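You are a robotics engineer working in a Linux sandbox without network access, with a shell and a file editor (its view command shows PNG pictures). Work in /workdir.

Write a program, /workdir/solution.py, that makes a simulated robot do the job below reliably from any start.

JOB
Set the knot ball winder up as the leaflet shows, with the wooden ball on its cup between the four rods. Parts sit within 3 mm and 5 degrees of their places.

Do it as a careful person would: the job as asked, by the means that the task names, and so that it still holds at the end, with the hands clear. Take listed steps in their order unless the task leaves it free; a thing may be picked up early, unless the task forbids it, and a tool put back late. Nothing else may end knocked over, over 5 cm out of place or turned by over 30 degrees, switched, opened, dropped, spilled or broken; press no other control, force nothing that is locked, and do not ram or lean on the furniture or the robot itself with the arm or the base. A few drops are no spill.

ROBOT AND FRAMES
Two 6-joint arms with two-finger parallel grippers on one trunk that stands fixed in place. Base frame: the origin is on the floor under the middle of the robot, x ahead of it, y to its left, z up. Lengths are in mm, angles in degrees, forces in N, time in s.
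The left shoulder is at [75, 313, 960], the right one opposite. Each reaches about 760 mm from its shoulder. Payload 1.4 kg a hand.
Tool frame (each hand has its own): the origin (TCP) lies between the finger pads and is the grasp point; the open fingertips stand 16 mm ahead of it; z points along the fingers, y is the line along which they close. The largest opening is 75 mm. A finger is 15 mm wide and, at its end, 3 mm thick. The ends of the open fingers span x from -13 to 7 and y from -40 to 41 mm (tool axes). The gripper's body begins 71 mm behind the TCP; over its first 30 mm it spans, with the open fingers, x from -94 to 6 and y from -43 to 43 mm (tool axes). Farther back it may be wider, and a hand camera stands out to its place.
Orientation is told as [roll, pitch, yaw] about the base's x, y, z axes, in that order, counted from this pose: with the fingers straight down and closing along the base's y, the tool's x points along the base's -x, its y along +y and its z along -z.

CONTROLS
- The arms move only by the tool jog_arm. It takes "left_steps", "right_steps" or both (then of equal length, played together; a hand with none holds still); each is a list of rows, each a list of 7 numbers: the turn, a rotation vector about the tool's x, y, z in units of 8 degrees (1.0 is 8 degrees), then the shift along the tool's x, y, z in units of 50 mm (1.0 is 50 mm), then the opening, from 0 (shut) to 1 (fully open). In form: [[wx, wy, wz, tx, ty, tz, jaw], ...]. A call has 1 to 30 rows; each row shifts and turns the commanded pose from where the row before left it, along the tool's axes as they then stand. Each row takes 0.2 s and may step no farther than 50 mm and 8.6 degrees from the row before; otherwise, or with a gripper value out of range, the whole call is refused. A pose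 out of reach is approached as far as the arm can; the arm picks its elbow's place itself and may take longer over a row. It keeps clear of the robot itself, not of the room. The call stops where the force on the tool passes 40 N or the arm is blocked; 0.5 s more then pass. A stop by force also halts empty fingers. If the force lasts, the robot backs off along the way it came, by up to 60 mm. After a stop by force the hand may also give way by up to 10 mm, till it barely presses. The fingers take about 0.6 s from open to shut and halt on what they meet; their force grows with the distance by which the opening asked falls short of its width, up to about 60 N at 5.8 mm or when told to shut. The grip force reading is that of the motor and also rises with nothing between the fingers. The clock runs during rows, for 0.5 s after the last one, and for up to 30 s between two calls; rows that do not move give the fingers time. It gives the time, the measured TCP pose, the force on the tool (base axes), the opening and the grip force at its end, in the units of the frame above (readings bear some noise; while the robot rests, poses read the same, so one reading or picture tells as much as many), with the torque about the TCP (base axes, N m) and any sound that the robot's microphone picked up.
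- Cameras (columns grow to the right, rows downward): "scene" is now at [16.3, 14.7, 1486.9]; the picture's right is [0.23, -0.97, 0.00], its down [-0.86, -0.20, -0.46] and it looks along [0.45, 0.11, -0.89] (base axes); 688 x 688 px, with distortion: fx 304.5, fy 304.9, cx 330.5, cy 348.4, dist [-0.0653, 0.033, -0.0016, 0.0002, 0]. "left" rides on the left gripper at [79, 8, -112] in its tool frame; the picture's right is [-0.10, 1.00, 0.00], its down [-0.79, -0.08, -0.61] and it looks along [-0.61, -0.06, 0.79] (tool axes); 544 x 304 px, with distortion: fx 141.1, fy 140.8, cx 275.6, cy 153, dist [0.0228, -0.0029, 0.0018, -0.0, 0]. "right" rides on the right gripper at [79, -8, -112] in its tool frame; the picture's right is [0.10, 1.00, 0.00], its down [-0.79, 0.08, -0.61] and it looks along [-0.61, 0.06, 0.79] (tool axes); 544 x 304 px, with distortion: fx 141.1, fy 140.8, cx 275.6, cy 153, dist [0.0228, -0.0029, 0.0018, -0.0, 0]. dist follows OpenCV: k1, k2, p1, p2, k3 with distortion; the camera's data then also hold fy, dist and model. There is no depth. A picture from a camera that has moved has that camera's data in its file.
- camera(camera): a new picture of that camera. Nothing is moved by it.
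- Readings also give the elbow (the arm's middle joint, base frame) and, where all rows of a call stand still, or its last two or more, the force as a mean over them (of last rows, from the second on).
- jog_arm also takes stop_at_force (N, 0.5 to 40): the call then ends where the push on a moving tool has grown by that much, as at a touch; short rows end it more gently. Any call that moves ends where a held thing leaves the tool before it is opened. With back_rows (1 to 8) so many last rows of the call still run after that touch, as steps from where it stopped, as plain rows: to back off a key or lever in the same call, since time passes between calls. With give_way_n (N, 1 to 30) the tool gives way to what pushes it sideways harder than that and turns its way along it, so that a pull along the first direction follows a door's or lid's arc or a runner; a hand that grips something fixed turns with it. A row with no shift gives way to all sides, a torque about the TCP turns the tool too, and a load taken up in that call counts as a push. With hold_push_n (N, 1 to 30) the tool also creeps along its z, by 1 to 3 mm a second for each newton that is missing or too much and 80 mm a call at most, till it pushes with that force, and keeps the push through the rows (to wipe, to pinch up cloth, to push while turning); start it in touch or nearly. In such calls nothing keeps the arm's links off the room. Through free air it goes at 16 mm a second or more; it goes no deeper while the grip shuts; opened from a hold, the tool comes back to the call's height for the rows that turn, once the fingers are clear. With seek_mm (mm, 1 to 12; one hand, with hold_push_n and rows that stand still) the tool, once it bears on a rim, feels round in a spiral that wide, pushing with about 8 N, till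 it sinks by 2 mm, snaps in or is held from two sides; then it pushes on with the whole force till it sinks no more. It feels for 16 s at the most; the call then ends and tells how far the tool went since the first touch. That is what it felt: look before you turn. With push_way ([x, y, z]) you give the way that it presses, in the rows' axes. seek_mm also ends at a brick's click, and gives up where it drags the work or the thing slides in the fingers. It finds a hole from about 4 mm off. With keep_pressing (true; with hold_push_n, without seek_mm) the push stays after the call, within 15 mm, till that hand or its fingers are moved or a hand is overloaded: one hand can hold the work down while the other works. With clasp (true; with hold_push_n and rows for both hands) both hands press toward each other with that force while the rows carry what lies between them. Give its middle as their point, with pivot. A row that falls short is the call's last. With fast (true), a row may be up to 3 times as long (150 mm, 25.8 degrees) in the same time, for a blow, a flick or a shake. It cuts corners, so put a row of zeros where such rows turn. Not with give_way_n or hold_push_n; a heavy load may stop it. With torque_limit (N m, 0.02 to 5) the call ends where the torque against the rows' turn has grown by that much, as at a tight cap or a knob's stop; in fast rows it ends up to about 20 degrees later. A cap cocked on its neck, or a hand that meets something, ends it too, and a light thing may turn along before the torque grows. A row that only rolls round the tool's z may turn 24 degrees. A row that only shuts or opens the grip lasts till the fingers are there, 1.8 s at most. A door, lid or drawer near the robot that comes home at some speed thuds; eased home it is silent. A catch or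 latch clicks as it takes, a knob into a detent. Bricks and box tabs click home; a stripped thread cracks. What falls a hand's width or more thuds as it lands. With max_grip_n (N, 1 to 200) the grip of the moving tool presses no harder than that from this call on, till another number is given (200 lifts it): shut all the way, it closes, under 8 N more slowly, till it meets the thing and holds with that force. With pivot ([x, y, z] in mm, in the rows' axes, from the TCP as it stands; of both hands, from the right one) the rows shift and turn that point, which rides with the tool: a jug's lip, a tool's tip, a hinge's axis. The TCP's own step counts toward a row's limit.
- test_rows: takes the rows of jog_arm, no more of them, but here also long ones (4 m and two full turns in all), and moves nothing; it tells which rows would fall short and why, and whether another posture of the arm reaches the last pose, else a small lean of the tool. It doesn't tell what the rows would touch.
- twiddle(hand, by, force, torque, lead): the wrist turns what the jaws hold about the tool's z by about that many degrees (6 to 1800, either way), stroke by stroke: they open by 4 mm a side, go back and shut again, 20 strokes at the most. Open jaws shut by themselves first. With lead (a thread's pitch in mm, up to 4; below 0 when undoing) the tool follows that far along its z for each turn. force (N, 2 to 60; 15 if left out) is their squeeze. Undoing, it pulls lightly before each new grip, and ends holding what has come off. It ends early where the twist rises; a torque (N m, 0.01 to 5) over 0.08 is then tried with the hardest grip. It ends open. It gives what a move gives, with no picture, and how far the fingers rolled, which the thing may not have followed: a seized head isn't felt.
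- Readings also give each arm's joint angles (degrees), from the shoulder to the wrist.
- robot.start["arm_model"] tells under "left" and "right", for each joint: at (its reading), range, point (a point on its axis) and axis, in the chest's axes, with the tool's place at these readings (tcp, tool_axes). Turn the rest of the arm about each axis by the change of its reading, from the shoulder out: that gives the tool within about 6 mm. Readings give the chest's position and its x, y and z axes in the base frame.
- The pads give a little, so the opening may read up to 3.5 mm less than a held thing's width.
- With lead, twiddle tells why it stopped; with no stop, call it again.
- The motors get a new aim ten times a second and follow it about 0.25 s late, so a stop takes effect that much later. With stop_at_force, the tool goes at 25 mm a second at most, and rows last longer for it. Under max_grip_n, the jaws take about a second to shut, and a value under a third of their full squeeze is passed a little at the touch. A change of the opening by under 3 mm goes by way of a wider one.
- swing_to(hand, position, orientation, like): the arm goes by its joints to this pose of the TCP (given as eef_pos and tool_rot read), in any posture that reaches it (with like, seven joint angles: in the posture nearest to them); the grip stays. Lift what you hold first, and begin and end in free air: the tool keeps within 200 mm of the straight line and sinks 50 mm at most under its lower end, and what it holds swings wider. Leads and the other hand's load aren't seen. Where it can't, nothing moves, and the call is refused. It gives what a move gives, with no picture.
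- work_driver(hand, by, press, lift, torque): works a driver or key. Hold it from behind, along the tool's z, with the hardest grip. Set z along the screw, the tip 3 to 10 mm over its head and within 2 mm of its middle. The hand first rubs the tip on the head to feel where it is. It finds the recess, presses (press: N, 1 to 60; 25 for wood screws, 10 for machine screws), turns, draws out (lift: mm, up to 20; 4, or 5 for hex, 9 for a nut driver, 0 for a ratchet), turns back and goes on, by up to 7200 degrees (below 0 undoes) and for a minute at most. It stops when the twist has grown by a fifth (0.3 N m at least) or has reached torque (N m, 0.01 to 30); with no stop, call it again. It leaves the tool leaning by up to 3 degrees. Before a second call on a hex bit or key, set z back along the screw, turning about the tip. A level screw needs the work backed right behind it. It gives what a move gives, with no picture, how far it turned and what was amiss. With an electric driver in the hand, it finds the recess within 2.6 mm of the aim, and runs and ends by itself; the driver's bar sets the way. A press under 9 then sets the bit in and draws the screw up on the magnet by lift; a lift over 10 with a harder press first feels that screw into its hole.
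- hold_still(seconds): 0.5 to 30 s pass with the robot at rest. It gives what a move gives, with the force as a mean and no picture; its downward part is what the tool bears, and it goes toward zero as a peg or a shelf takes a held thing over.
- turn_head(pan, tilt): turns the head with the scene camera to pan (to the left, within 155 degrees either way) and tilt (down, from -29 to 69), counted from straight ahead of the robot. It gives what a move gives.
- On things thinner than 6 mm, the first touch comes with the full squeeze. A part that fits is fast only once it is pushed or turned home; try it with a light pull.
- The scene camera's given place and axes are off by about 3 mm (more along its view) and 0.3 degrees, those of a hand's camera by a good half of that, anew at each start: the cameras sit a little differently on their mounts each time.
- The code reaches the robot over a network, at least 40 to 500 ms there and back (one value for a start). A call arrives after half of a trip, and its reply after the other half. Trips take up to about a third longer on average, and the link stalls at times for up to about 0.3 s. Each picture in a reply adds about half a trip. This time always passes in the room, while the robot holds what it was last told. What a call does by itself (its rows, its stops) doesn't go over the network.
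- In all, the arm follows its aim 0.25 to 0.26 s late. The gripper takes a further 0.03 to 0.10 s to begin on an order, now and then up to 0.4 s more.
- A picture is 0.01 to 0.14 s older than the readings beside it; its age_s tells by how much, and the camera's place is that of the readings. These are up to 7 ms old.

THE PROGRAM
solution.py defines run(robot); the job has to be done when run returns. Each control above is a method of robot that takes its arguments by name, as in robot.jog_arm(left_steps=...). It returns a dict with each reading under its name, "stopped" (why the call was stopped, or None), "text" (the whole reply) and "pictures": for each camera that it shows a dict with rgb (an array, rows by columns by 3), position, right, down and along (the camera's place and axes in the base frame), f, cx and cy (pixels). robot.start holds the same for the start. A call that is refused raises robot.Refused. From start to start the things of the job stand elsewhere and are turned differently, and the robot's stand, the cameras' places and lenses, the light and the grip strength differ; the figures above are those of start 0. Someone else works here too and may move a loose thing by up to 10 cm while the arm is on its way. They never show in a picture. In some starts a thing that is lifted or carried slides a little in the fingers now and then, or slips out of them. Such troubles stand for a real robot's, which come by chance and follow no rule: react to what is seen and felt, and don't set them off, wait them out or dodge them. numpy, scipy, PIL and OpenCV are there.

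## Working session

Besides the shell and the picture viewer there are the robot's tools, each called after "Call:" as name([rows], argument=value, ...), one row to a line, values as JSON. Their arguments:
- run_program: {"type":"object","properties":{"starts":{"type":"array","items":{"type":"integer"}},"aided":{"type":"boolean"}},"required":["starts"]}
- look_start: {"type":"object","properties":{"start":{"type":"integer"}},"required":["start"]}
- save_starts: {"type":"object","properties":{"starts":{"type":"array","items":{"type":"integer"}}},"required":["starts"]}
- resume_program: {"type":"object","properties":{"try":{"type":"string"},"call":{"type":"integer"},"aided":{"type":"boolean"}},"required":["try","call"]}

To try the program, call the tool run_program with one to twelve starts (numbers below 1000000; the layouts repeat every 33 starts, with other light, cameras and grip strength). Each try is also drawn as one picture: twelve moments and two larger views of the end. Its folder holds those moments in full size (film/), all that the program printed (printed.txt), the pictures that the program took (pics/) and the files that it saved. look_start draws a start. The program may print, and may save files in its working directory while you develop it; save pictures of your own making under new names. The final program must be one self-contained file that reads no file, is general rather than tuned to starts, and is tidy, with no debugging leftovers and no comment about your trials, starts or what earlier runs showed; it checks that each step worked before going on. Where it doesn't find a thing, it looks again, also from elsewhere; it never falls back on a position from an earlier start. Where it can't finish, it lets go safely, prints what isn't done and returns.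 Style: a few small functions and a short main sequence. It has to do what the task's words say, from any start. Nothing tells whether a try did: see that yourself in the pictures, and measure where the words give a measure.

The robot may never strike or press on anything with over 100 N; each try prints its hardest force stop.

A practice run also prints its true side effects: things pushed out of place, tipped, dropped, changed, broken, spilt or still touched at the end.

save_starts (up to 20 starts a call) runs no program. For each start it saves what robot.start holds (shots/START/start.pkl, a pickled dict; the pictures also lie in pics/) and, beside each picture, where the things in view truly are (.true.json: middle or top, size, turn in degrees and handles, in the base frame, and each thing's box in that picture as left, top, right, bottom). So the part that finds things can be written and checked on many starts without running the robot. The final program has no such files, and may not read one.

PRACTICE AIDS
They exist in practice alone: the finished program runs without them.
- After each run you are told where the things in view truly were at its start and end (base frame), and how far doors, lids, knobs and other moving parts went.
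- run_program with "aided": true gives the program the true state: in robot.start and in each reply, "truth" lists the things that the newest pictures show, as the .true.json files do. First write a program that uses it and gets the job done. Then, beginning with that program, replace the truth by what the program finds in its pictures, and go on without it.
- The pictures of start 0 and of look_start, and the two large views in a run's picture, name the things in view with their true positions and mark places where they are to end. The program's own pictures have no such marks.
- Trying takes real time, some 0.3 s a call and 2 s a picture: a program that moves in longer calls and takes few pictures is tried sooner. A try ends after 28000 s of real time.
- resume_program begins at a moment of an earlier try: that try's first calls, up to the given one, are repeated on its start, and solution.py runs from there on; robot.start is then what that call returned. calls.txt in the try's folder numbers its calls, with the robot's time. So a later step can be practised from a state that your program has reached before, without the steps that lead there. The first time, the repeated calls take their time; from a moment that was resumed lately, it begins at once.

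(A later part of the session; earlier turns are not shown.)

```bash
cd /workdir; cat dev/arm.py
```

```text
from core import *
import dbg  #D

ERROR_SIGMA = np.array([0.8, 1, 1, 3, 3, 2.5, 10, 7, 4, 1.5, 1.5, 2] + [1.3] * 3 + [0.3] * 3 + [0] * 6)


class Arm:
    """An arm whose true pose is its reading plus an error that is learnt from pictures of the base."""

    def __init__(self, robot, hand):
        self.robot, self.hand = robot, hand
        model, start = robot.start["arm_model"][hand], robot.start
        chest = pose(start["chest position"], np.array(start["chest axes"]).T)
        self.zero, self.limits = np.array(model["at"])[JOINTS], np.array(model["range"])[JOINTS]
        self.points = place(chest, model["point"])[JOINTS]
        self.axes = unit(np.array(model["axis"])[JOINTS] @ chest[:3, :3].T)
        self.tool = chest @ pose(model["tcp"], Rotation.from_matrix(np.array(model["tool_axes"]).T).as_matrix())
        self.forget()
        self.q = self.zero
        self.take(start)
        self.command, self.opening, self.parked = self.read, 75.0, False
        self.band, self.sag = DEAD_BAND, SAG

    def forget(self):
        self.error, self.error_cov, self.calibrated = np.zeros(24), np.diag(ERROR_SIGMA ** 2), False

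    def forward(self, q):
        T, joints = np.eye(4), []
        for point, axis, angle in zip(self.points, self.axes, q - self.zero):
            joints.append((place(T, point), T[:3, :3] @ axis))
            R = turn(axis * angle)
            T = T @ pose(point - R @ point, R)
        T = T @ self.tool
        points, axes = np.array(joints).transpose(1, 0, 2)
        return T, np.c_[np.radians(np.cross(axes, T[:3, 3] - points)), axes].T

    def inverse(self, T, q):
        scale = np.array([1, 1, 1, 4, 4, 4.0])
        for _ in range(30):
            now, J = self.forward(q)
            miss, J = step_to(now, T) * scale, J * scale[:, None]
            if np.linalg.norm(miss) < 0.01:
                break
            dq = np.linalg.solve(J.T @ J + 0.02 * np.eye(6), J.T @ miss)
            q = np.clip(q + dq * min(1, 20 / np.abs(dq).max()), *self.limits.T)
        return q, np.linalg.norm(miss)

    def true_pose(self, q, e):
        """The error holds joint offsets, shifts of mount and tool, a passing rest and a held thing's slide."""
        return moved(self.forward(q + e[:6])[0] @ pose(e[9:12]), e[12:18] + np.r_[e[6:9], 0, 0, 0])

    def joints_for(self, T, q):
        e = self.error
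        q, miss = self.inverse(moved(T, -e[12:18] - np.r_[e[6:9], 0, 0, 0]) @ pose(-e[9:12]), q + e[:6])
        q = q - e[:6]
        inside = np.all((q > self.limits[:, 0] + 2) & (q < self.limits[:, 1] - 2))
        return q if miss < 0.5 and q[2] > 12 and inside else None

    @property
    def T(self):
        return self.true_pose(self.q, self.error)

    def take(self, reply):
        hand, before = self.hand, self.q
        R = Rotation.from_euler("xyz", reply[hand + "_tool_rot"], degrees=True).as_matrix() @ FINGERS_DOWN
        self.read = pose(reply[hand + "_eef_pos"], R)
        self.q = self.inverse(self.read, np.array(reply[hand + "_joint angles"])[JOINTS])[0]
        self.width = reply[hand + "_width"]
        self.force = np.array(reply[hand + "_contact_force"])  #D
        keep = np.r_[np.ones(12), np.full(6, np.exp(-0.1 - np.linalg.norm(self.q - before) / 15)), np.ones(6)]
        self.error = self.error * keep
        self.error_cov = self.error_cov * np.outer(keep, keep) + np.diag((1 - keep ** 2) * ERROR_SIGMA ** 2)

    def rows(self, poses):
        steps = [np.linalg.inv(A) @ B for A, B in zip([self.command, *poses], poses)]
        return [np.r_[turn_of(step[:3, :3]) / 8, step[:3, 3] / 50, self.opening / 75].tolist() for step in steps]

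    def jog(self, targets):
        poses = [T for A, B in zip([self.command, *targets], targets) for T in line(A, B, 45, 8)]
        rows = self.rows(poses)
        self.command, self.parked = poses[-1], False
        for first in range(0, len(rows), 30):
            reply = self.robot.jog_arm(**{self.hand + "_steps": rows[first:first + 30]})
            self.take(reply)
            if reply["stopped"] or "out of reach" in reply["text"] or "measured one" in reply["text"]:
                self.swing(self.read)
                raise Trouble(f"the {self.hand} arm was stopped: {reply['stopped']}")

    def path(self, targets, pace, degrees):
        path, T = [self.q], self.T
        for target in targets:
            for between in line(T, target, pace, degrees):
                path.append(self.joints_for(between, path[-1]))
                if path[-1] is None:
                    raise Trouble(f"the {self.hand} arm can't reach {np.round(between[:3, 3])}")
            T = target

    def can_follow(self, targets):
        try:
            path = self.path(targets, 100, 20)
        except Trouble:
            return False
        rows = self.rows([self.forward(q)[0] for q in path[1:][-30:]])
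        return "short" not in self.robot.test_rows(**{self.hand + "_steps": rows})["text"]

    def reaches(self, T, top):
        """Whether the arm can come down from this height to this pose, with some to spare."""
        above, out = moved(T, [0, 0, max(top - T[2, 3], 0)]), 12 * level(self.heading(T[:3, 3]))
        return self.can_follow([moved(above, out), moved(T, out), moved(T, -out - 5 * UP)])

    def move(self, *targets, pace=25.0, urge=6.0, learn=False):
        """Straight lines through true poses; each joint's aim leads it by its friction, which it can learn in free air."""
        path = self.path(targets, pace, 5)
        lead, aims = np.zeros(6), []
        for q, dq in zip(path[1:], np.diff(path, axis=0)):
            lead = np.clip(lead + urge * dq, -self.band, self.band)
            aims.append(q + lead - self.sag)
        aims.append(path[-1] - self.sag + 0.5 * lead)
        self.jog([self.forward(q)[0] for q in aims])
        if learn:
            way = np.trunc(lead / self.band)
            late = 0.25 * np.abs(way) * np.clip(path[-1] - self.q, -0.6, 0.6)
            self.band = np.clip(self.band + way * late, 0.6 * DEAD_BAND, 2 * DEAD_BAND)
            self.sag = np.clip(self.sag - late, -1, 1)

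    def settle(self, T, point, tolerance):
        """Nudges the tool till this point of it stands over its place at T."""
        for attempt in range(4):
            miss = place(T, point) - place(self.T, point)
            if np.linalg.norm(miss * [1, 1, 0.35]) < tolerance:
                break
            self.move(T, urge=6.0 + 4 * attempt, learn=True)
        print("    settle", attempt, place(T, point) - place(self.T, point), self.band * 10, self.sag * 10)  #D

    def swing(self, T):
        angles = Rotation.from_matrix(T[:3, :3] @ FINGERS_DOWN).as_euler("xyz", degrees=True)
        self.take(self.robot.swing_to(hand=self.hand, position=T[:3, 3].tolist(), orientation=angles.tolist()))
        self.command = T

    def rise(self, z, pace=25.0):
        if self.T[2, 3] < z - 3:
            self.move(moved(self.T, [0, 0, z - self.T[2, 3]]), pace=pace)

    def park(self):
        if not self.parked:
            home = pose([250, self.points[0, 1], 1040], leaning(0, 30))
            if self.calibrated:
                self.rise(CLEAR_Z)
                self.move(home, pace=40)
            else:
                self.swing(home)
        self.parked = True

    def grip(self, opening):
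        self.opening = float(opening)
        self.jog([self.command])

    def heading(self, p):
        return bearing(p - self.points[0])

    def span(self, p):
        return np.hypot(*(p - self.points[0])[:2])

    def solids(self):
        return [place(self.T, part) for part in hand_parts(self.width)]

    def look(self):
        view = View(self.robot.camera(camera=self.hand)["pictures"][self.hand])
        view.mount = np.linalg.inv(self.read) @ view.T
        view.T = self.T @ view.mount
        view.hidden[215:, 180:372] = 255
        return view.without(self.solids()[:3])

    def observe(self, view, kind, where, least):
        """Corrects the error from a picture; where(error) is the pose at which the thing would show in it."""
        prior = where(self.error)
        H = np.array([step_to(prior, where(self.error + 0.01 * e)) / 0.01 for e in np.eye(24)]).T
        cov = H @ self.error_cov @ H.T
        found = kind.fit(view, prior, cov)
        found.good = found.share > least and found.count * found.share > 20 * least
        dbg.observed(self, view, kind, prior, found, found.good)  #D
        if found.good:
            gain = self.error_cov @ H.T @ np.linalg.inv(cov)
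            for _ in range(3):
                self.error = self.error + gain @ step_to(where(self.error), found.T)
            self.error_cov = self.error_cov - gain @ (cov - found.cov) @ gain.T
        return found
```

```bash
cd /workdir; cat dev/core.py dev/survey.py
```

```text
import contextlib
import copy
import functools
import heapq

import cv2
import numpy as np
from scipy.ndimage import gaussian_filter1d
from scipy.spatial import cKDTree
from scipy.spatial.transform import Rotation

UP = np.array([0.0, 0.0, 1.0])
TABLE_Z = 740.0
BASE_TOP = TABLE_Z + 22
PEG, SHOULDER = 15.0, 101.0
CLEAR_Z = TABLE_Z + 165
FINGERS_DOWN = np.diag([-1.0, 1.0, -1.0])
JOINTS = [0, 1, 3, 4, 5, 6]
DEAD_BAND = np.array([0.22, 0.95, 0.55, 0.6, 0.48, 0.42])
SAG = np.array([0.0, 0.0, 0.2, -0.1, 0.0, 0.0])


class Trouble(Exception):
    """A step could not be done."""


def unit(v):
    return v / np.maximum(np.linalg.norm(v, axis=-1, keepdims=True), 1e-9)


def turn(degrees):
    return cv2.Rodrigues(np.radians(np.asarray(degrees, float)))[0]


def turn_of(R):
    return Rotation.from_matrix(R).as_rotvec(degrees=True)


def pose(p=(0, 0, 0), R=np.eye(3)):
    T = np.eye(4)
    T[:3, :3], T[:3, 3] = R, p
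    return T


def moved(T, step):
    """T shifted (mm) and turned about its own origin (degrees), in base axes."""
    step = np.r_[step, 0, 0, 0]
    return pose(T[:3, 3] + step[:3], turn(step[3:6]) @ T[:3, :3])


def step_to(A, B):
    return np.r_[B[:3, 3] - A[:3, 3], turn_of(B[:3, :3] @ A[:3, :3].T)]


def line(A, B, pace, degrees):
    """Evenly spaced poses after A up to B."""
    step = step_to(A, B)
    count = int(max(np.linalg.norm(step[:3]) / pace, np.linalg.norm(step[3:]) / degrees)) + 1
    return [moved(A, step * k / count) for k in range(1, count + 1)]


def place(T, points):
    return np.asarray(points, float) @ T[:3, :3].T + T[:3, 3]


def spread(*sigmas):
    return np.diag(np.square(np.array(sigmas, float)))


def spun(T, degrees):
    return moved(T, [0, 0, 0, 0, 0, degrees])


def bearing(v):
    return np.degrees(np.arctan2(v[1], v[0]))


def level(degrees):
    return turn([0, 0, degrees])[:, 0]


def leaning(heading, tilt):
    """The tool's axes with the fingers tilted from straight down toward this heading."""
    return turn([0, 0, heading]) @ turn([0, -tilt, 0]) @ FINGERS_DOWN


def lean_of(T):
    heading = bearing(T[:3, 1]) - 90
    return heading, np.degrees(np.arctan2(T[:3, 2] @ level(heading), -T[2, 2]))


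def lies(T):
    return T[2, 2] < 0.5


class View:
    def __init__(self, picture):
        self.rgb = picture["rgb"].astype(np.float32)
        self.K = np.array([[picture["f"], 0, picture["cx"]],
                           [0, picture.get("fy", picture["f"]), picture["cy"]], [0, 0, 1.0]])
        self.dist = np.array(picture.get("dist", np.zeros(5)), float)
        axes = np.array([picture["right"], picture["down"], picture["along"]]).T
        self.T = pose(picture["position"], Rotation.from_matrix(axes).as_matrix())
        self.hidden = np.zeros(self.rgb.shape[:2], np.uint8)
        self.floor, self.channels = 0.0, {}

    @property
    def eye(self):
        return self.T[:3, 3]

    def pixels(self, points):
        c = (points - self.eye) @ self.T[:3, :3]
        depth = np.maximum(c[..., 2], 0.3 * np.hypot(c[..., 0], c[..., 1]) + 1e-6)
        x, y = c[..., 0] / depth, c[..., 1] / depth
        r = x * x + y * y
        k1, k2, p1, p2, k3 = self.dist
        g = 1 + r * (k1 + r * (k2 + r * k3))
        u = x * g + 2 * p1 * x * y + p2 * (r + 2 * x * x)
        v = y * g + 2 * p2 * x * y + p1 * (r + 2 * y * y)
        return np.stack([u, v], -1) * np.diag(self.K)[:2] + self.K[:2, 2]

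    def on_level(self, points, z):
        """Where the lines of sight through these points meet this height."""
        return self.eye + (points - self.eye) * (z - self.eye[2]) / (points[..., 2:] - self.eye[2])

    def without(self, solids, floor=0.0):
        """The same view, less what lies behind these convex clouds of points or under this height."""
        view = copy.copy(self)
        view.hidden, view.floor = self.hidden.copy(), floor
        for points in solids:
            points = points[(points - self.eye) @ self.T[:3, 2] > 5]
            if len(points):
                cv2.fillConvexPoly(view.hidden, cv2.convexHull(np.int32(np.round(self.pixels(points)))), 255)
        return view

    def channel(self, weights):
        """Two mixes of the colours, evened out for light, and their gradients."""
        if weights not in self.channels:
            light = cv2.GaussianBlur(self.rgb.mean(2), (0, 0), 12) + 12
            image = self.rgb @ np.float32(weights).T / light[..., None]
            self.channels[weights] = image, np.gradient(cv2.GaussianBlur(image, (0, 0), 1.4), axis=(1, 0))
        return self.channels[weights]


def sample(image, uv, outside=0.0):
    flat = np.float32(uv).reshape(-1, uv.shape[-2], 2)
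    values = cv2.remap(image, flat, None, cv2.INTER_LINEAR, borderValue=(outside,) * 4)
    return values.reshape(uv.shape[:-1] + image.shape[2:])


# Outlines are rows of a point, its tangent, the outward direction and the sign of the contrast.
def ring(centre, radius, count, sign, axis=UP):
    a = unit(np.cross(axis, [0.6, 0.8, 0.01]))
    angles = np.arange(count)[:, None] * 2 * np.pi / count
    out = np.cos(angles) * a + np.sin(angles) * np.cross(axis, a)
    return np.c_[centre + radius * out, np.cross(axis, out), out, np.full(count, sign)]


def edge(a, b, out, count, sign):
    a, b = np.asarray(a, float), np.asarray(b, float)
    along = (np.arange(count)[:, None] + 0.5) / count
    return np.c_[a + along * (b - a), np.tile(np.r_[unit(b - a), out, sign], (count, 1))]


def arc(toward, radius, z, angles, sign):
    """Points of a level circle at these angles either side of a direction."""
    ahead, angles = unit(toward * [1, 1, 0]), np.radians(np.r_[angles, np.negative(angles)])[:, None]
    out = np.cos(angles) * ahead + np.sin(angles) * np.cross(UP, ahead)
    return np.c_[z * UP + radius * out, np.cross(UP, out), out, np.full(len(out), sign)]


def flanks(eye, radius, z0, z1, count, sign):
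    """The two silhouette lines of an upright cylinder."""
    angle = np.degrees(np.arccos(min(1.0, radius / np.hypot(*eye[:2]))))
    return np.vstack([edge(radius * out + z0 * UP, radius * out + z1 * UP, out, count, sign)
                      for out in arc(eye, 1, 0, [angle], sign)[:, :3]])


def slab(eye, half_x, half_y, top, count, sign, bottom=None):
    """The edges of a flat box; top edges that face the eye have no sure contrast."""
    parts = []
    for out in np.array([[1.0, 0, 0], [0, 1, 0], [-1, 0, 0], [0, -1, 0]]):
        middle, side = out * [half_x, half_y, 0] + top * UP, np.cross(UP, out) * [half_x, half_y, 0]
        facing = (eye - middle) @ out > 0
        parts.append(edge(middle - side, middle + side, out, count // 2 if facing else count, 0 if facing else sign))
        if facing and bottom is not None:
            parts.append(edge(middle - side, middle + side, out, count, sign) + np.r_[(bottom - top) * UP, np.zeros(7)])
    return np.vstack(parts)


def shifted(outline, eye, by):
    return outline(eye - by) + np.r_[by, np.zeros(7)]


INNER = np.array([[18.0, -18, 0], [18, 18, 0], [-18, -18, 0], [-18, 18, 0]])
OUTER = np.array([[42.0, 0, 0], [-42, 0, 0], [0, 42, 0], [0, -42, 0]])
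SLOTS = np.array([[0.0, 24, -PEG], [0, -24, -PEG], [48, 24, -PEG], [48, -24, -PEG]])


def base_outline(eye):
    holes = [ring(c, 4.45, 10, 1) for c in [np.zeros(3), *INNER, *OUTER] if eye[2] > 0.3 * np.hypot(*eye[:2])]
    return np.vstack(holes + [slab(eye, 60, 60, 0, 22, 1)])


def block_outline(eye):
    return np.vstack([slab(eye, 66, 42, 0, 20, 1), ring([-48, 0, 0], 4.45, 10, 1)])


def rest_outline(eye):
    return slab(eye, 25, 25, 12, 10, 1)


def turned(profile, spacing, sign):
    """The outline of a turned part, from the (radius, height) corners of its profile, foot first."""
    corners = np.array([(0, profile[0][1]), *profile, (0, profile[-1][1])], float)
    normals = unit(np.diff(corners, axis=0))[:, ::-1] * [1, -1]
    sides = np.array([np.r_[a + (b - a) * (k + 0.5) / count, n] for a, b, n in zip(corners, corners[1:], normals)
                      for count in [int(np.ceil((b - a)[1] / spacing))] for k in range(count)])
    rims = np.array([np.r_[c, m, n, angle] for c, m, n in zip(corners[1:], normals, normals[1:]) if m[0] * n[1] - m[1] * n[0] > 0.3
                     for angle in (np.arange(2 * int(c[0] + 2)) + 0.5) * np.pi / int(c[0] + 2)])
    march = np.arange(2.0, 30, 2)[:, None, None]

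    def outline(eye):
        far, facing = np.hypot(*eye[:2]), np.arctan2(eye[1], eye[0])

        def rows(r, z, angle, lift, along):
            out = np.c_[np.cos(facing + angle), np.sin(facing + angle), 0 * angle]
            tangent = np.cross(UP, out) if along is None else -lift[:, 1:] * out + lift[:, :1] * UP
            return np.c_[r[:, None] * out + z[:, None] * UP, tangent, lift[:, :1] * out + lift[:, 1:] * UP, sign + 0 * r]

        r, z, nr, nz = sides.T
        cosine = (r - nz / nr * (eye[2] - z)) / far
        r, z, nr, nz, cosine = np.c_[sides, cosine][np.abs(cosine) < 1].T
        flank = np.vstack([rows(r, z, side * np.arccos(cosine), np.c_[nr, nz], True) for side in (1, -1)])
        r, z, mr, mz, nr, nz, angle = rims.T
        faces = [a * (far * np.cos(angle) - r) + b * (eye[2] - z) > 0 for a, b in ((mr, mz), (nr, nz))]
        rim = rows(r, z, angle, np.c_[mr + nr, mz + nz], None)
        found = np.vstack([flank, rim[faces[0] != faces[1]]])
        ray = found[:, :3] + unit(eye - found[:, :3]) * np.vstack([march, -march])
        inside = np.hypot(ray[..., 0], ray[..., 1]) < np.interp(ray[..., 2], corners[:, 1], corners[:, 0], 0, 0) - 0.1
        return found[~inside.any(0)]
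    return outline


ROD_PROFILE = [(3.5, 0), (4, PEG), (6, PEG), (6, SHOULDER), (4, SHOULDER), (3.5, 116)]
rod_outline = turned(ROD_PROFILE, 5, 0)
post_outline = turned([(3.5, 0), (4, PEG), (6, PEG), (6, 33), (10.4, 38), (10.4, 42)], 3, -1)


def standing_rod_outline(eye):
    rows = rod_outline(eye)
    return rows[rows[:, 2] >= PEG]


def ball_outline(eye):
    k = 19 / np.linalg.norm(eye)
    return ring(eye * k * k, 19 * np.sqrt(1 - k * k), 36, 0, unit(eye))


def keeper_outline(eye):
    ahead = unit(eye * [1, 1, 0])
    holes = [ring(c + 8 * UP, 4.6, 8, 0) for c in INNER if c @ ahead > -20]
    return np.vstack([slab(eye, 28, 28, 8, 10, -1, bottom=0), *holes,
                      arc(eye, 8, 8, [15, 45], 0), flanks(eye, 8, 8, 26, 3, 0), ring(26 * UP, 8, 8, 0)])


GREY, YELLOW, RED, WARM, WOODY = (1 / 3, 1 / 3, 1 / 3), (0.3, 0.6, -1.45), (1, -1.3, 0), (1, 0, -1.45), (1, 0, -1)


class Kind:
    """A sort of thing.

    solid: a stack of (half x, half y, corner radius, bottom, top); rests: its poses on a surface;
    tint: its lightness, redness and yellowness against the table's; patch: height, radius and length of that colour;
    grip: the height at which it is held, and its width there; plain: the share of its outline that shows it is there.
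    """

    def __init__(self, name, solid, outline=None, colours=(GREY, WARM), contrast=0.05, rests=(),
                 tint=None, patch=None, grip=None, size_doubt=0.0, plain=0.5):
        self.name, self.solid, self.outline, self.colours, self.contrast = name, solid, outline, colours, contrast
        self.rests, self.tint, self.patch, self.grip, self.size_doubt, self.plain = rests, tint, patch, grip, size_doubt, plain
        out = ring(np.zeros(3), 1, 12, 0)[:, :3]
        self.shells = [np.vstack([np.sign(out) * [x, y, 0] + r * out + z * UP for z in np.linspace(z0, z1, 2 + int(z1 - z0) // 25)])
                       for x, y, r, z0, z1 in solid]
        self.cloud = np.vstack(self.shells)

    def distance(self, T, points, most=50.0):
        """The least distance from the points to the thing at T."""
        cloud, points = place(T, self.cloud), points.reshape(-1, 3)
        for k in (2, 0, 1):
            points = points[(points[:, k] > cloud[:, k].min() - most) & (points[:, k] < cloud[:, k].max() + most)]
        local = place(np.linalg.inv(T), points)
        for x, y, r, z0, z1 in self.solid if len(local) else ():
            beside = np.abs(local[:, :2]) - [x, y]
            beside = np.linalg.norm(np.maximum(beside, 0), axis=1) + np.minimum(beside.max(1), 0) - r
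            most = min(most, np.maximum(beside, np.abs(local[:, 2] - (z0 + z1) / 2) - (z1 - z0) / 2).min())
        return most

    def fit(self, view, prior, cov, outline=None):
        """Blur falsifies a small thing's size, so its distance is left to the prior."""
        ray = np.r_[unit(place(prior, self.shells[0].mean(0)) - view.eye), 0, 0, 0]
        total = cov + self.size_doubt ** 2 * np.outer(ray, ray) + spread(0.25, 0.25, 0.25, 0.1, 0.1, 0.1)
        draws = int(np.clip(30 * np.trace(cov), 600, 20000))
        found = fit(view, self.colours, outline or self.outline, prior, total, self.contrast, draws)
        gain = cov @ np.linalg.inv(total)
        found.T = moved(prior, gain @ step_to(prior, found.T))
        found.cov = cov - gain @ (total - found.cov) @ gain.T
        return found


def resting(height, yaws=(0,), tilt=0):
    return [pose(height * UP, turn([0, 0, yaw]) @ turn([0, tilt, 0])) for yaw in yaws]


SQUARE, ROUND = (0, 30, -30), range(0, 360, 30)
BASE = Kind("base", [(60, 60, 0, -22, 0)], base_outline, contrast=0.08, rests=resting(22, SQUARE),
            tint=(-0.63, 0.11, -0.08), patch=(0, 55, 0))
BLOCK = Kind("rod block", [(66, 42, 0, -22, 0)], block_outline, contrast=0.04, rests=resting(22, ROUND),
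             tint=(-0.42, 0.11, 0.04), patch=(0, 45, 0), plain=0.4)
REST = Kind("ball rest", [(25, 25, 0, 0, 12)], rest_outline, rests=resting(0, SQUARE),
            tint=(-0.42, 0.11, 0.06), patch=(12, 25, 0))
ROD = Kind("rod", [(0, 0, 6, 0, 116)], rod_outline, contrast=0.04, grip=(90, 12), size_doubt=4, plain=0.4)
FALLEN_ROD = Kind("rod", ROD.solid, turned(ROD_PROFILE, 5, 1), (WOODY, GREY), rests=resting(6, range(0, 180, 10), 90),
                  tint=(0.1, -0.1, -0.22), patch=(58, 5, 96), grip=ROD.grip, size_doubt=4)
POST = Kind("cup post", [(0, 0, 6, 0, 36), (0, 0, 11, 36, 42)], post_outline, (YELLOW, GREY),
            rests=resting(0) + resting(4, ROUND, 79), tint=(-0.5, 0.15, 0.6), patch=(29, 10, 0), grip=(38, 22), size_doubt=8)
BALL = Kind("ball", [(0, 0, 19, -10, 10), (0, 0, 14, -19, 19)], ball_outline, contrast=0.04, rests=resting(19),
            tint=(-0.1, 0.06, 0.07), patch=(0, 18, 0), grip=(-2, 38), size_doubt=5)
KEEPER = Kind("keeper", [(28, 28, 0, 0, 8), (0, 0, 8, 8, 26)], keeper_outline, (RED, GREY), 0.06, rests=resting(0, SQUARE),
              tint=(-0.7, 0.78, -0.15), patch=(8, 26, 0), grip=(24, 16), size_doubt=2, plain=0.35)
LEAFLET = Kind("leaflet", [(135 - z / 2, 210, 0, z - 10, z + 30) for z in range(0, 260, 30)])
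PAD, LENS = np.array([-2.0, 0, 5]), np.array([79.0, 0, -112])
FINGER = [(16, -13, 3), (6, -20, 4), (-6, -30, 7), (-18, -42, 10), (-30, -55, 14), (-42, -75, 20), (-55, -95, 28)]


def finger_points(opening, side):
    return np.array([[x, side * (opening / 2 + y), z] for z, far, thick in FINGER
                     for x in np.linspace(7, far, 2 - far // 9) for y in (0, thick)])


def box_points(low, high):
    return np.stack(np.meshgrid(*[np.linspace(a, b, 2 + (b - a) // 14) for a, b in zip(low, high)]), -1).reshape(-1, 3)


BODY = box_points((-94, -43, -101), (6, 43, -58))
CAMERA, WRIST = box_points((0, -20, -130), (100, 20, -104)), box_points((-130, -35, -190), (-15, 35, -110))


def hand_parts(opening):
    return [finger_points(opening, 1), finger_points(opening, -1), BODY, CAMERA, WRIST]


@functools.lru_cache
def hand_points(opening):
    return np.vstack(hand_parts(opening))


def traced(view, outline, T):
    """Pixels, picture normals, signs and pixel shift per step of the visible outline at T."""
    rows = outline(place(np.linalg.inv(T), view.eye))
    points = place(T, rows[:, :3])
    uv = view.pixels(points)
    slope = np.stack([(view.pixels(points + 0.01 * e) - uv) / 0.01 for e in np.eye(3)], -1)
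    tangent, out = (np.einsum("nij,nj->ni", slope, rows[:, k:k + 3] @ T[:3, :3].T) for k in (3, 6))
    normal = unit(tangent)[:, ::-1] * [1, -1]
    normal *= np.sign(np.sum(normal * out, 1))[:, None]
    shift = np.concatenate([slope, np.radians(np.cross((points - T[:3, 3])[:, None], slope))], -1)
    seen = (sample(view.hidden, uv, 255) == 0) & (points[:, 2] > view.floor)
    return uv[seen], normal[seen], rows[seen, 9], shift[seen]


def signed(slope, sign):
    return np.where(sign == 0, np.hypot(slope[..., 0], slope[..., 1]), slope[..., 0] * sign)


class Fit:
    """A pose, its covariance, and how well and at how many points the outline met edges there."""

    def __init__(self, T, cov, score, share, count):
        self.T, self.cov, self.score, self.share, self.count = T, cov, score, share, count


def snap(view, image, outline, T, prior, cov, contrast):
    """Pulls the outline from T onto the nearest edges, held by the prior."""
    stiffness = np.linalg.inv(cov)
    for reach in (3.0, 2.0, 1.5, 1.5):
        uv, normal, sign, shift = traced(view, outline, T)
        if len(uv) < 6:
            return Fit(prior, cov, -1e9, 0.0, 0)
        offsets = np.arange(-reach - 1.5, reach + 1.6, 0.5)
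        profile = sample(image, uv[:, None] + normal[:, None] * offsets[:, None])
        slope = signed(2 * gaussian_filter1d(profile, 1.1, axis=1, order=1), sign[:, None])
        peak = np.argmax(slope[:, 3:-3], 1) + 3
        a, b, c = (slope[np.arange(len(uv)), peak + k] for k in (-1, 0, 1))
        gap = offsets[peak] + 0.5 * np.clip(0.5 * (a - c) / np.minimum(a - 2 * b + c, -1e-9), -1, 1)
        trust = np.tanh(np.maximum(b, 0) / contrast) ** 2 * (b >= np.maximum(a, c))
        J, away, step = np.einsum("ni,nij->nj", normal, shift), step_to(prior, T), np.zeros(6)
        for width in (reach / 2, reach / 3, reach / 4, reach / 4):
            weight = trust / (1 + ((gap - J @ step) / width) ** 2) ** 2
            info = J.T * (weight / 0.5 ** 2)
            step = np.linalg.solve(info @ J + stiffness, info @ gap - stiffness @ away)
        T = moved(T, step)
    good = np.sum(trust * np.exp(-0.5 * ((gap - J @ step) / 0.6) ** 2))
    away = step_to(prior, T)
    return Fit(T, np.linalg.inv(info @ J + stiffness), good - 0.25 * away @ stiffness @ away,
               good / len(uv), len(uv))


def fit(view, weights, outline, prior, cov, contrast=0.05, draws=3000):
    """The pose near the prior at which the outline lies best on the picture's edges."""
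    image, (across, down) = view.channel(weights)
    uv, normal, sign, shift = traced(view, outline, prior)
    if len(uv) < 6:
        return Fit(prior, cov, -1e9, 0.0, 0)
    normals = np.random.default_rng(0).standard_normal((draws, 6))
    steps = normals @ np.linalg.cholesky(cov).T
    at = uv + np.tensordot(steps, shift, (1, 2))
    slope = sample(across, at) * normal[:, :1] + sample(down, at) * normal[:, 1:]
    score = np.tanh(signed(slope, sign) / contrast) * (sample(view.hidden, at, 255) == 0)
    score = score.sum(1) - 0.25 * (normals ** 2).sum(1)
    starts = [prior] + [moved(prior, steps[i]) for i in np.argsort(-score)[:6]]
    best = max((snap(view, image, outline, T, prior, cov, contrast) for T in starts), key=lambda f: f.score)
    return snap(view, image, outline, best.T, prior, cov, contrast)
from core import *

GRID = np.dstack([*np.meshgrid(np.arange(140, 860, 2.0), np.arange(-460, 460, 2.0), indexing="ij"), np.zeros((360, 460))])


def tints(view, z):
    """The picture laid out at height z, as lightness, redness and yellowness against the table's."""
    uv = view.pixels(GRID + z * UP)
    rgb = np.log(cv2.GaussianBlur(sample(view.rgb, uv), (0, 0), 1) + 12)
    tint = np.dstack([rgb.mean(2), rgb[..., 0] - rgb[..., 1], rgb[..., 1] - rgb[..., 2]])
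    middle = tint[(np.abs(GRID[..., :2] - [500, 0]) < [110, 440]).all(2) & (sample(view.hidden, uv, 255) == 0)]
    if len(middle) < 100:
        return 0 * tint
    return tint - np.median(middle[middle[:, 2] > np.percentile(middle[:, 2], 30)], 0)


def disc(radius):
    return cv2.getStructuringElement(cv2.MORPH_ELLIPSE, (int(radius) | 1,) * 2)


def largest_hull(mask):
    shapes = cv2.findContours(cv2.morphologyEx(np.uint8(mask), cv2.MORPH_OPEN, disc(5)), cv2.RETR_EXTERNAL,
                              cv2.CHAIN_APPROX_SIMPLE)[0]
    return cv2.convexHull(max(shapes, key=cv2.contourArea)) if shapes else np.zeros((1, 1, 2), np.int32)


def filled(hull):
    return cv2.fillConvexPoly(np.zeros(GRID.shape[:2], np.uint8), hull, 1) > 0


def free_table(view):
    """Where the table top shows, less the leaflet, and the leaflet's pose."""
    tint = tints(view, TABLE_Z)
    table = filled(largest_hull((np.abs(tint) < [0.35, 0.06, 0.09]).all(2)))
    paper = largest_hull(table & (tint[..., 0] > -0.3) & (tint[..., 2] < -0.11) & (GRID[..., 0] > 400))
    if cv2.contourArea(paper) < 3000:
        return table, None
    corners = cv2.approxPolyDP(paper, 4, True)[:, 0]
    corners = GRID[corners[:, 1], corners[:, 0]]
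    a, b = max(zip(corners, np.roll(corners, 1, 0)), key=lambda ends: ends[0][1] - ends[1][1])
    back = np.cross(unit(a - b), UP)
    leaflet = pose((a + b) / 2 + 135 * back + TABLE_Z * UP, np.c_[back, unit(a - b), UP])
    return table & ~filled(paper), leaflet


def patch_mean(image, radius, reach):
    """The image's mean over a disc that is drawn out by reach to both sides."""
    size = int(radius + np.linalg.norm(reach)) // 2
    middle, reach = np.array([size, size]), np.int32(np.round(reach[1::-1] / 2))
    patch = cv2.line(np.zeros((2 * size + 1,) * 2, np.uint8), middle - reach, middle + reach, 1, int(radius))
    return cv2.filter2D(image, -1, patch / patch.sum())


def spots(view, kind, area, count):
    """The places in the area whose colour is most like that of this kind, how much, and the rests that suit each."""
    height, radius, length = kind.patch
    z, tint = TABLE_Z + place(kind.rests[0], height * UP)[2], np.array(kind.tint)
    miss = (tints(view, z) - tint) / ([0.2, 0.025, 0.04] + np.abs(tint) * [0.1, 0.2, 0.4])
    alike = np.exp(-0.5 * (miss ** 2).sum(2)).astype(np.float32)
    scores = np.array([patch_mean(alike, radius, reach) - 0.7 * patch_mean(alike, max(1.7 * radius, 15), reach)
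                       for reach in length / 2 * np.array(kind.rests)[:, :3, 2]])
    scores *= sample(np.uint8(area), (view.on_level(GRID + z * UP, TABLE_Z) - GRID[0, 0])[..., 1::-1] / 2)
    score = scores.max(0)
    peaks = (score == cv2.dilate(score, disc(2 * radius + length / 4))) & (score > max(0.06, 0.4 * score.max()))
    return [(GRID[i, j] + z * UP, score[i, j], np.array(kind.rests)[scores[:, i, j] == score[i, j]])
            for i, j in sorted(np.argwhere(peaks), key=lambda at: -score[tuple(at)])[:count]]


def settled(T, found):
    """The found pose with the tilt of T."""
    return moved(T, step_to(T, found) * [1, 1, 1, 0, 0, 1])


def search(view, kind, area, surface, outline=None):
    """The best outline fit among the spots of the right colour; surface(point) is the height under a point."""
    fits, slack = [], 3 + kind.patch[1] / 5
    for point, colour, rests in spots(view, kind, area, 3):
        for rest in rests:
            patch = place(rest, kind.patch[0] * UP)
            floor = surface(view.on_level(point, BASE_TOP + patch[2]))
            prior = moved(rest, view.on_level(point, floor + patch[2]) - patch)
            found = kind.fit(view, prior, spread(slack, slack, 0.5, 0.2, 0.2, 10), outline)
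            found.T, found.colour = settled(prior, found.T), colour
            fits.append(found)
        if max(found.share for found in fits) > 0.6:
            break
    return max(fits, key=lambda found: found.share + found.colour, default=None)
```

```bash
cd /workdir; cat dev/stub_drop.py dev/drops.json dev/stub.py dev/lg dev/stat.sh; ls runs | tail -20
```

```text
import sys;sys.path.insert(0,'/workdir/dev')
import harness, job, zlib, json, os
def run(robot):
    k=zlib.crc32(json.dumps(robot.start['left_eef_pos']).encode())
    plan=json.load(open('/workdir/dev/drops.json'))
    for name,nth,frac in plan[k%len(plan)]: harness.inject(robot,job,name,nth,frac)
    harness.launch(job.run, robot)
[[["rod",0,0.5]],[["rod",2,0.6],["ball",0,0.4]],[["rod",1,0],["keeper",0,0.3]],[["rod",3,0.45],["cup post",0,0.5]]]
import sys;sys.path.insert(0,'/workdir/dev')
import harness, job
def run(robot): harness.launch(job.run, robot)
#!/bin/bash
# lg RUN LEVEL : log lines indented by less than LEVEL
for f in /workdir/runs/$1/out.txt; do echo "== $f"; grep -vE "^ {${2:-3},}" $f | sed -E 's/ +/ /g; s/\[ /[/g; s/-0\.([] ])/0\1/g; s/\.([] ])/\1/g' | cut -c1-${3:-150}; done
#!/bin/bash
for f in /workdir/runs/$1/out.txt; do echo "$(basename $(dirname $f)): pecks $(awk '/ peck /{for(i=1;i<=NF;i++)if($i=="peck")n=$(i+1)+1} /^STEP|^The|^Not/{if(n)printf "%d ",n;n=0}' $f)| $(grep -E '^Trouble|REFUSED|Error|^Not' $f | cut -c1-70 | tr '\n' ';')"; done
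021_start25
021_start26
022_start13
022_start19
022_start21
022_start26
022_start27
022_start28
022_start29
022_start30
023_start1001
023_start1002
023_start31
023_start32
024_start0
024_start1
024_start2
024_start4
024_start5
024_start6
```

```bash
cd /workdir; cat dev/harness.py; dev/lg 024_start2 3 170 | head -90
```

```text
import pickle,sys,contextlib,traceback,numpy as np,cv2,time
np.set_printoptions(precision=1,suppress=True,linewidth=200)
STD=('t:','left_','right_','chest','head','left joints','right joints','taken','stops so far')
class Rec:
    """records calls; hides nothing"""
    def __init__(s,robot):
        s._r=robot;s.start=robot.start;s.Refused=robot.Refused;s.log=[('start',{},slim(robot.start))];s.n=0;s.truth=robot.start.get('truth')
    def __getattr__(s,name):
        def call(**kw):
            s.n+=1
            try: r=getattr(s._r,name)(**kw)
            except s.Refused as e:
                s.log.append((name,kw,('refused',str(e))));print(f'  #{s.n} REFUSED',name,e);raise
            s.log.append((name,kw,slim(r)))
            for c,p in r.get('pictures',{}).items(): cv2.imwrite(f'p{s.n:03d}_{c}.png',p['rgb'][...,::-1])
            if r.get('truth') is not None:s.truth=r['truth']
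            x=[l for l in r['text'].split('\n') if not l.startswith(STD)]
            if x and name!='test_rows':print(f'  #{s.n} {name}:',' | '.join(x)[:600])
            return r
        return call
def slim(r):
    r=dict(r);r['pictures']={c:{k:v for k,v in p.items() if k!='rgb'} for c,p in r.get('pictures',{}).items()};return r
def launch(fn,robot):
    R=Rec(robot);t=time.time();c=time.process_time()
    with open('out.txt','w',buffering=1) as f, contextlib.redirect_stdout(f):
        try: fn(R)
        except Exception: traceback.print_exc(file=f);err=traceback.format_exc()[-150:]
        else: err=''
    pickle.dump(R.log,open('log.pkl','wb'));print(f'real {time.time()-t:.0f}s cpu {time.process_time()-c:.0f}s',err)
class End(BaseException):pass
class Replay:
    """plays a logged try back, for offline work on the perception"""
    class Refused(Exception):pass
    def __init__(s,d):
        s.d=d;s.log=pickle.load(open(d+'/log.pkl','rb'));s.n=0;s.start=s.full(0);s.truth=s.start.get('truth')
    def full(s,i):
        r=dict(s.log[i][2]);r['pictures']={c:dict(p,rgb=cv2.imread(f'{s.d}/p{i:03d}_{c}.png' if i else f'{s.d}/pics/000_{c}.png')[...,::-1].copy()) for c,p in r['pictures'].items()};return r
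    def __getattr__(s,name):
        def call(**kw):
            s.n+=1
            if s.n>=len(s.log) or s.log[s.n][0]!=name: raise End(f'diverged at {s.n}: {name}')
            if isinstance(s.log[s.n][2],tuple): raise s.Refused(s.log[s.n][2][1])
            r=s.full(s.n)
            if r.get('truth') is not None:s.truth=r['truth']
            return r
        return call
def truth(robot,name): return [t for t in robot.truth if t['name']==name]
def inject(robot,job,kind_name,nth=0,frac=0.5,opening=45):
    """dev only: lets the nth held thing of this kind fall part-way along its carry"""
    import core
    carry=job.carry;count=[0]
    def faulty(load,goal):
        if load.kind.name==kind_name:
            count[0]+=1
            if count[0]==nth+1:
                T=load.T
                if frac>0: carry(load,core.moved(T,core.step_to(T,goal)*[frac,frac,0,0,0,0]))
                print('INJECT drop',kind_name,load.T[:3,3]);load.arm.grip(min(75,load.arm.width+12));load.arm.grip(0)
        return carry(load,goal)
    job.carry=faulty
== /workdir/runs/024_start2/out.txt
STEP cup post
 plan cup post left cost 2.7 pick 3/25 R353 put 1/25 R508
Trouble: the cup post isn't where it was
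 placed [] stock [0, 1, 2, 3]
STEP cup post
 plan cup post left cost 24.8 pick 119/-15 R378 put 1/64 R502
 #53 gripped 20.8 [-1.9 1.9 -0.3]
 carry wanted 12 [348 60 799] [401 32 799]
INJECT drop cup post [396.5 -4 782.6]
 carry wanted 13 [402 34 800] [443 -25 828]
Trouble: the cup post has slipped from the hand
 placed [] stock [0, 1, 2, 3]
STEP cup post
 plan cup post left cost 30.7 pick 116/-18 R435 put 1/61 R501
 #94 gripped 20.2 [9.8 -2.7 14 ]
 carry wanted 13 [415 33 814] [415 33 844] [424 -25 829]
 stand by cost 7.0 across 89 gap 62 hind 0.0 [-40, 190, 125]
 guesses [-15.2 -18.3 -23 ] slid [0 0 0] err [17.7 -8.7 1.1] tilt 2/23
 #121 peck 0 [-1.4 0 2.1] [4.2 -3.4 0.1] [-1.6 1 2.3]
 #142 peck 1 [1.1 -0.5 5.8] [6 -6.2 0.9] [-0.2 0.8 0.4]
 #150 peck 2 [0.1 0.6 3.8] [6.8 -5.5 1.3] [-1.6 -0.2 0.2]
 #164 peck 3 [-0.7 0.5 4.7] [4.4 -5 1.1] [1 0 -0.4]
 guesses [-4.7 -16.7 -18.7] slid [-10.6 7.3 1.7] err [3.6 1.8 -0.1] tilt 10/24
 #187 peck 4 [1 -3 8] [1.4 -2.5 7 ] [-11 10.7 27.2]
 guesses [-4 -2.4 -13.6] slid [-10.1 9.4 -4.2] err [4.4 4.4 -2.9] tilt 1/21
 #207 peck 5 [1.3 1.9 3.2] [-0.1 0.4 1.8] [-6.8 7.5 20.1]
 #220 peck 6 [-1.5 0.4 2.1] [-3.2 -0.7 0 ] [-5.7 6.5 16.9]
 #231 peck 7 [2 -0.3 3.7] [0.8 -1 -0.5] [-6 7.6 18 ]
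 guesses [-0.1 -1 -19.8] slid [-9 11.2 -5.9] err [7.5 6.7 -4.3] tilt 2/15
 #248 peck 8 [-1.4 1.9 4.4] [-2.8 2.3 -2.5] [-4.3 5.3 14.3]
 pressed [-1.9 2.3 12.4 -0.4 1 0.3] [-7.1 9.9 20.9]
 #259 peck 9 [-0.7 -1.9 3.8] [-2 -3.1 -1.8] [-4.3 4.5 9.9]
 #273 peck 10 [2.1 0.7 4.1] [2.8 0.6 -1.7] [-3 3.7 8.7]
 #281 peck 11 [-1.8 1.1 2.8] [-2.8 2 -2.9] [-4.4 3.7 8.7]
 pressed [-2.8 1.6 12.6 -0.4 0.5 0 ] [-7 7.2 17.5]
 guesses [22.8 23.2 -19.4] slid [-19.7 0.9 -3.8] err [-0.5 -0.8 0.3] tilt 11/12
 #305 peck 12 [3.2 -3 7.1] [3.1 -3.5 6.7] [-4.9 9.4 17.7]
 guesses [35.9 -13.4 -16.2] slid [-21.3 1.1 -1.1] err [-0.4 -0.3 0.2] tilt 2/2
 #318 peck 13 [1.5 2.4 5.2] [0 0.2 3.9] [-3.3 5.4 14.7]
 guesses [36.4 34.5 -17.7] slid [-21 1.6 -0.9] err [0.2 -1.1 0.7] tilt 2/2
 #341 peck 14 [-1.9 -2.3 3.7] [-1.2 -2 3 ] [-1.3 6 14.5]
 #362 peck 15 [2.3 0.3 6.7] [2.7 -3.5 8.2] [-3.2 9.2 18.3]
 guesses [-0.2 -3.2 -23.1] slid [-20.7 1.2 -5.4] err [0.4 0 -4.5] tilt 2/2
 #385 peck 16 [-1.2 -0.2 2.4] [-0.4 0.5 1.1] [-4.1 6.6 14.3]
 #394 peck 17 [-0.2 -0.6 3.9] [0.6 -0.2 2.3] [-2.3 7.9 16.5]
 #415 peck 18 [-0.1 -0.4 6 ] [0.3 -0.6 5.2] [-5.8 9.8 19.1]
 guesses [36.6 35.5 -17.4] slid [-21.2 1.1 -0.8] err [-0.6 -0.6 0.4] tilt 2/2
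 #438 peck 19 [-1 -1.3 6.3] [-0.4 -1.6 5.5] [-4.1 10.1 22.3]
 guesses [36.1 21.7 -21.6] slid [-20.5 0.7 0.1] err [0.3 -0.3 0.4] tilt 3/3
 #458 peck 20 [1 -2 7.3] [1.2 -3.4 6.5] [-4.8 12.1 22.8]
 guesses [37 -2.8 -18.5] slid [-20.6 0.9 -0.8] err [-0.1 0.1 0.4] tilt 1/1
 #481 peck 21 [-0.7 -0.1 4.5] [-0.5 -0.2 4.9] [-6.1 5.9 18.7]
 guesses [35.3 -13.8 -15.7] slid [-20.7 0.8 -0.1] err [0.6 -0.2 0.8] tilt 3/3
 #504 peck 22 [3.4 -3.2 7.9] [2.5 -4.5 8.6] [-4.7 9.5 18.4]
 guesses [27.7 3 -18.3] slid [-21.1 1.7 -1.2] err [0 -0.1 0 ] tilt 1/1
 #527 peck 23 [1.3 -3.4 6.7] [1.5 -4.2 5.6] [-4.4 4.8 16.1]
 guesses [34.6 32.9 -17.9] slid [-20.8 0.8 0.9] err [-0.1 -0.6 0.3] tilt 5/4
 #550 peck 24 [2 -1.7 10 ] [0.5 -3.6 10.8] [-4.2 8.2 19.2]
 guesses [-3.2 14 -17.1] slid [-21.1 1.2 -1.8] err [0.8 -1.6 0.8] tilt 4/2
 #573 peck 25 [4.3 -3.3 8.7] [5.9 -4.5 8.6] [-0.1 8.6 17.6]
 guesses [36.7 22.1 -20.1] slid [-21.1 0.8 0.5] err [-0.8 -0.2 1 ] tilt 5/5
 #596 peck 26 [-6.6 -0.1 4.7] [-6.5 -0.6 4.2] [-5.7 11.8 24.5]
 guesses [35.6 33.8 14 ] slid [-20.6 1.2 0.7] err [-0.6 -0.9 0.5] tilt 5/5
 #600 jog_arm: stopped in row 3 (left hand): the force on the tool passed its limit at 40 N (the readings are from after the stop); the commanded pose is now the measured
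Trouble: the left arm was stopped: stopped in row 3 (left hand): the force on the tool passed its limit at 40 N (the readings are from after the stop); the commanded pose
 placed [] stock [0, 1, 2, 3]
STEP cup post
 plan cup post right cost 3.0 pick 4/25 R453 put -4/25 R468
 #641 gripped 20.4 [0.5 -0.3 0.5]
 carry wanted 15 [427 -37 843] [446 -35 829]
 stand by cost 8.4 across -83 gap 46 hind 0.0 [40, 230, 150]
 guesses [23.2 20.8 7.2] slid [0.3 -0.5 1.1] err [-0.4 -0.1 0.6] tilt 1/0
 #660 peck 0 [0.7 -0.4 3 ] [1.8 0.7 0.5] [1.1 0.7 5.4]
 #674 peck 1 [-0.1 -0.4 4.2] [-0.2 0 -5.6] [-1.1 -0.9 1 ]
 pressed [0.4 0.5 0.9 0.2 0.1 0.1] [0.9 1.4 4.6]
STEP ball
 plan ball right cost 6.2 pick 60/30 R469 put -4/30 R468
 #703 gripped 36.2 [1.1 0.6 -0.1]
 carry wanted 15 [503 -138 800] [446 -82 830] [446 -35 832]
 stand by cost 8.2 across -83 gap 45 hind 0.0 [40, 230, 200]
 guesses [11.6 9.6 -4.6] slid [0.2 -0.2 -0.2] err [0.3 0.4 -0.3] tilt 0/38
 set down [1.1 1.1 -0.3 0.3 -0.2 0.1] [0.7 0.2 2.4]
STEP rod
 plan rod left cost 4.8 pick -7/25 R482 put 1/25 R533
 #741 gripped 10.6 [1.6 -1.2 -1.8]
 carry wanted 15 [521 154 887] [465 97 917] [521 74 917] [481 -65 879]
 stand by cost 9.8 across 96 gap 40 hind 0.4 [40, 230, 150]
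 guesses [22.5 21.5 11.2] slid [-0.3 -1.2 0.7] err [0 0.6 0.3] tilt 2/2
 #768 peck 0 [2.7 1.5 0.9] [0 1.5 -9.4] [-10 8 -1.1]
```

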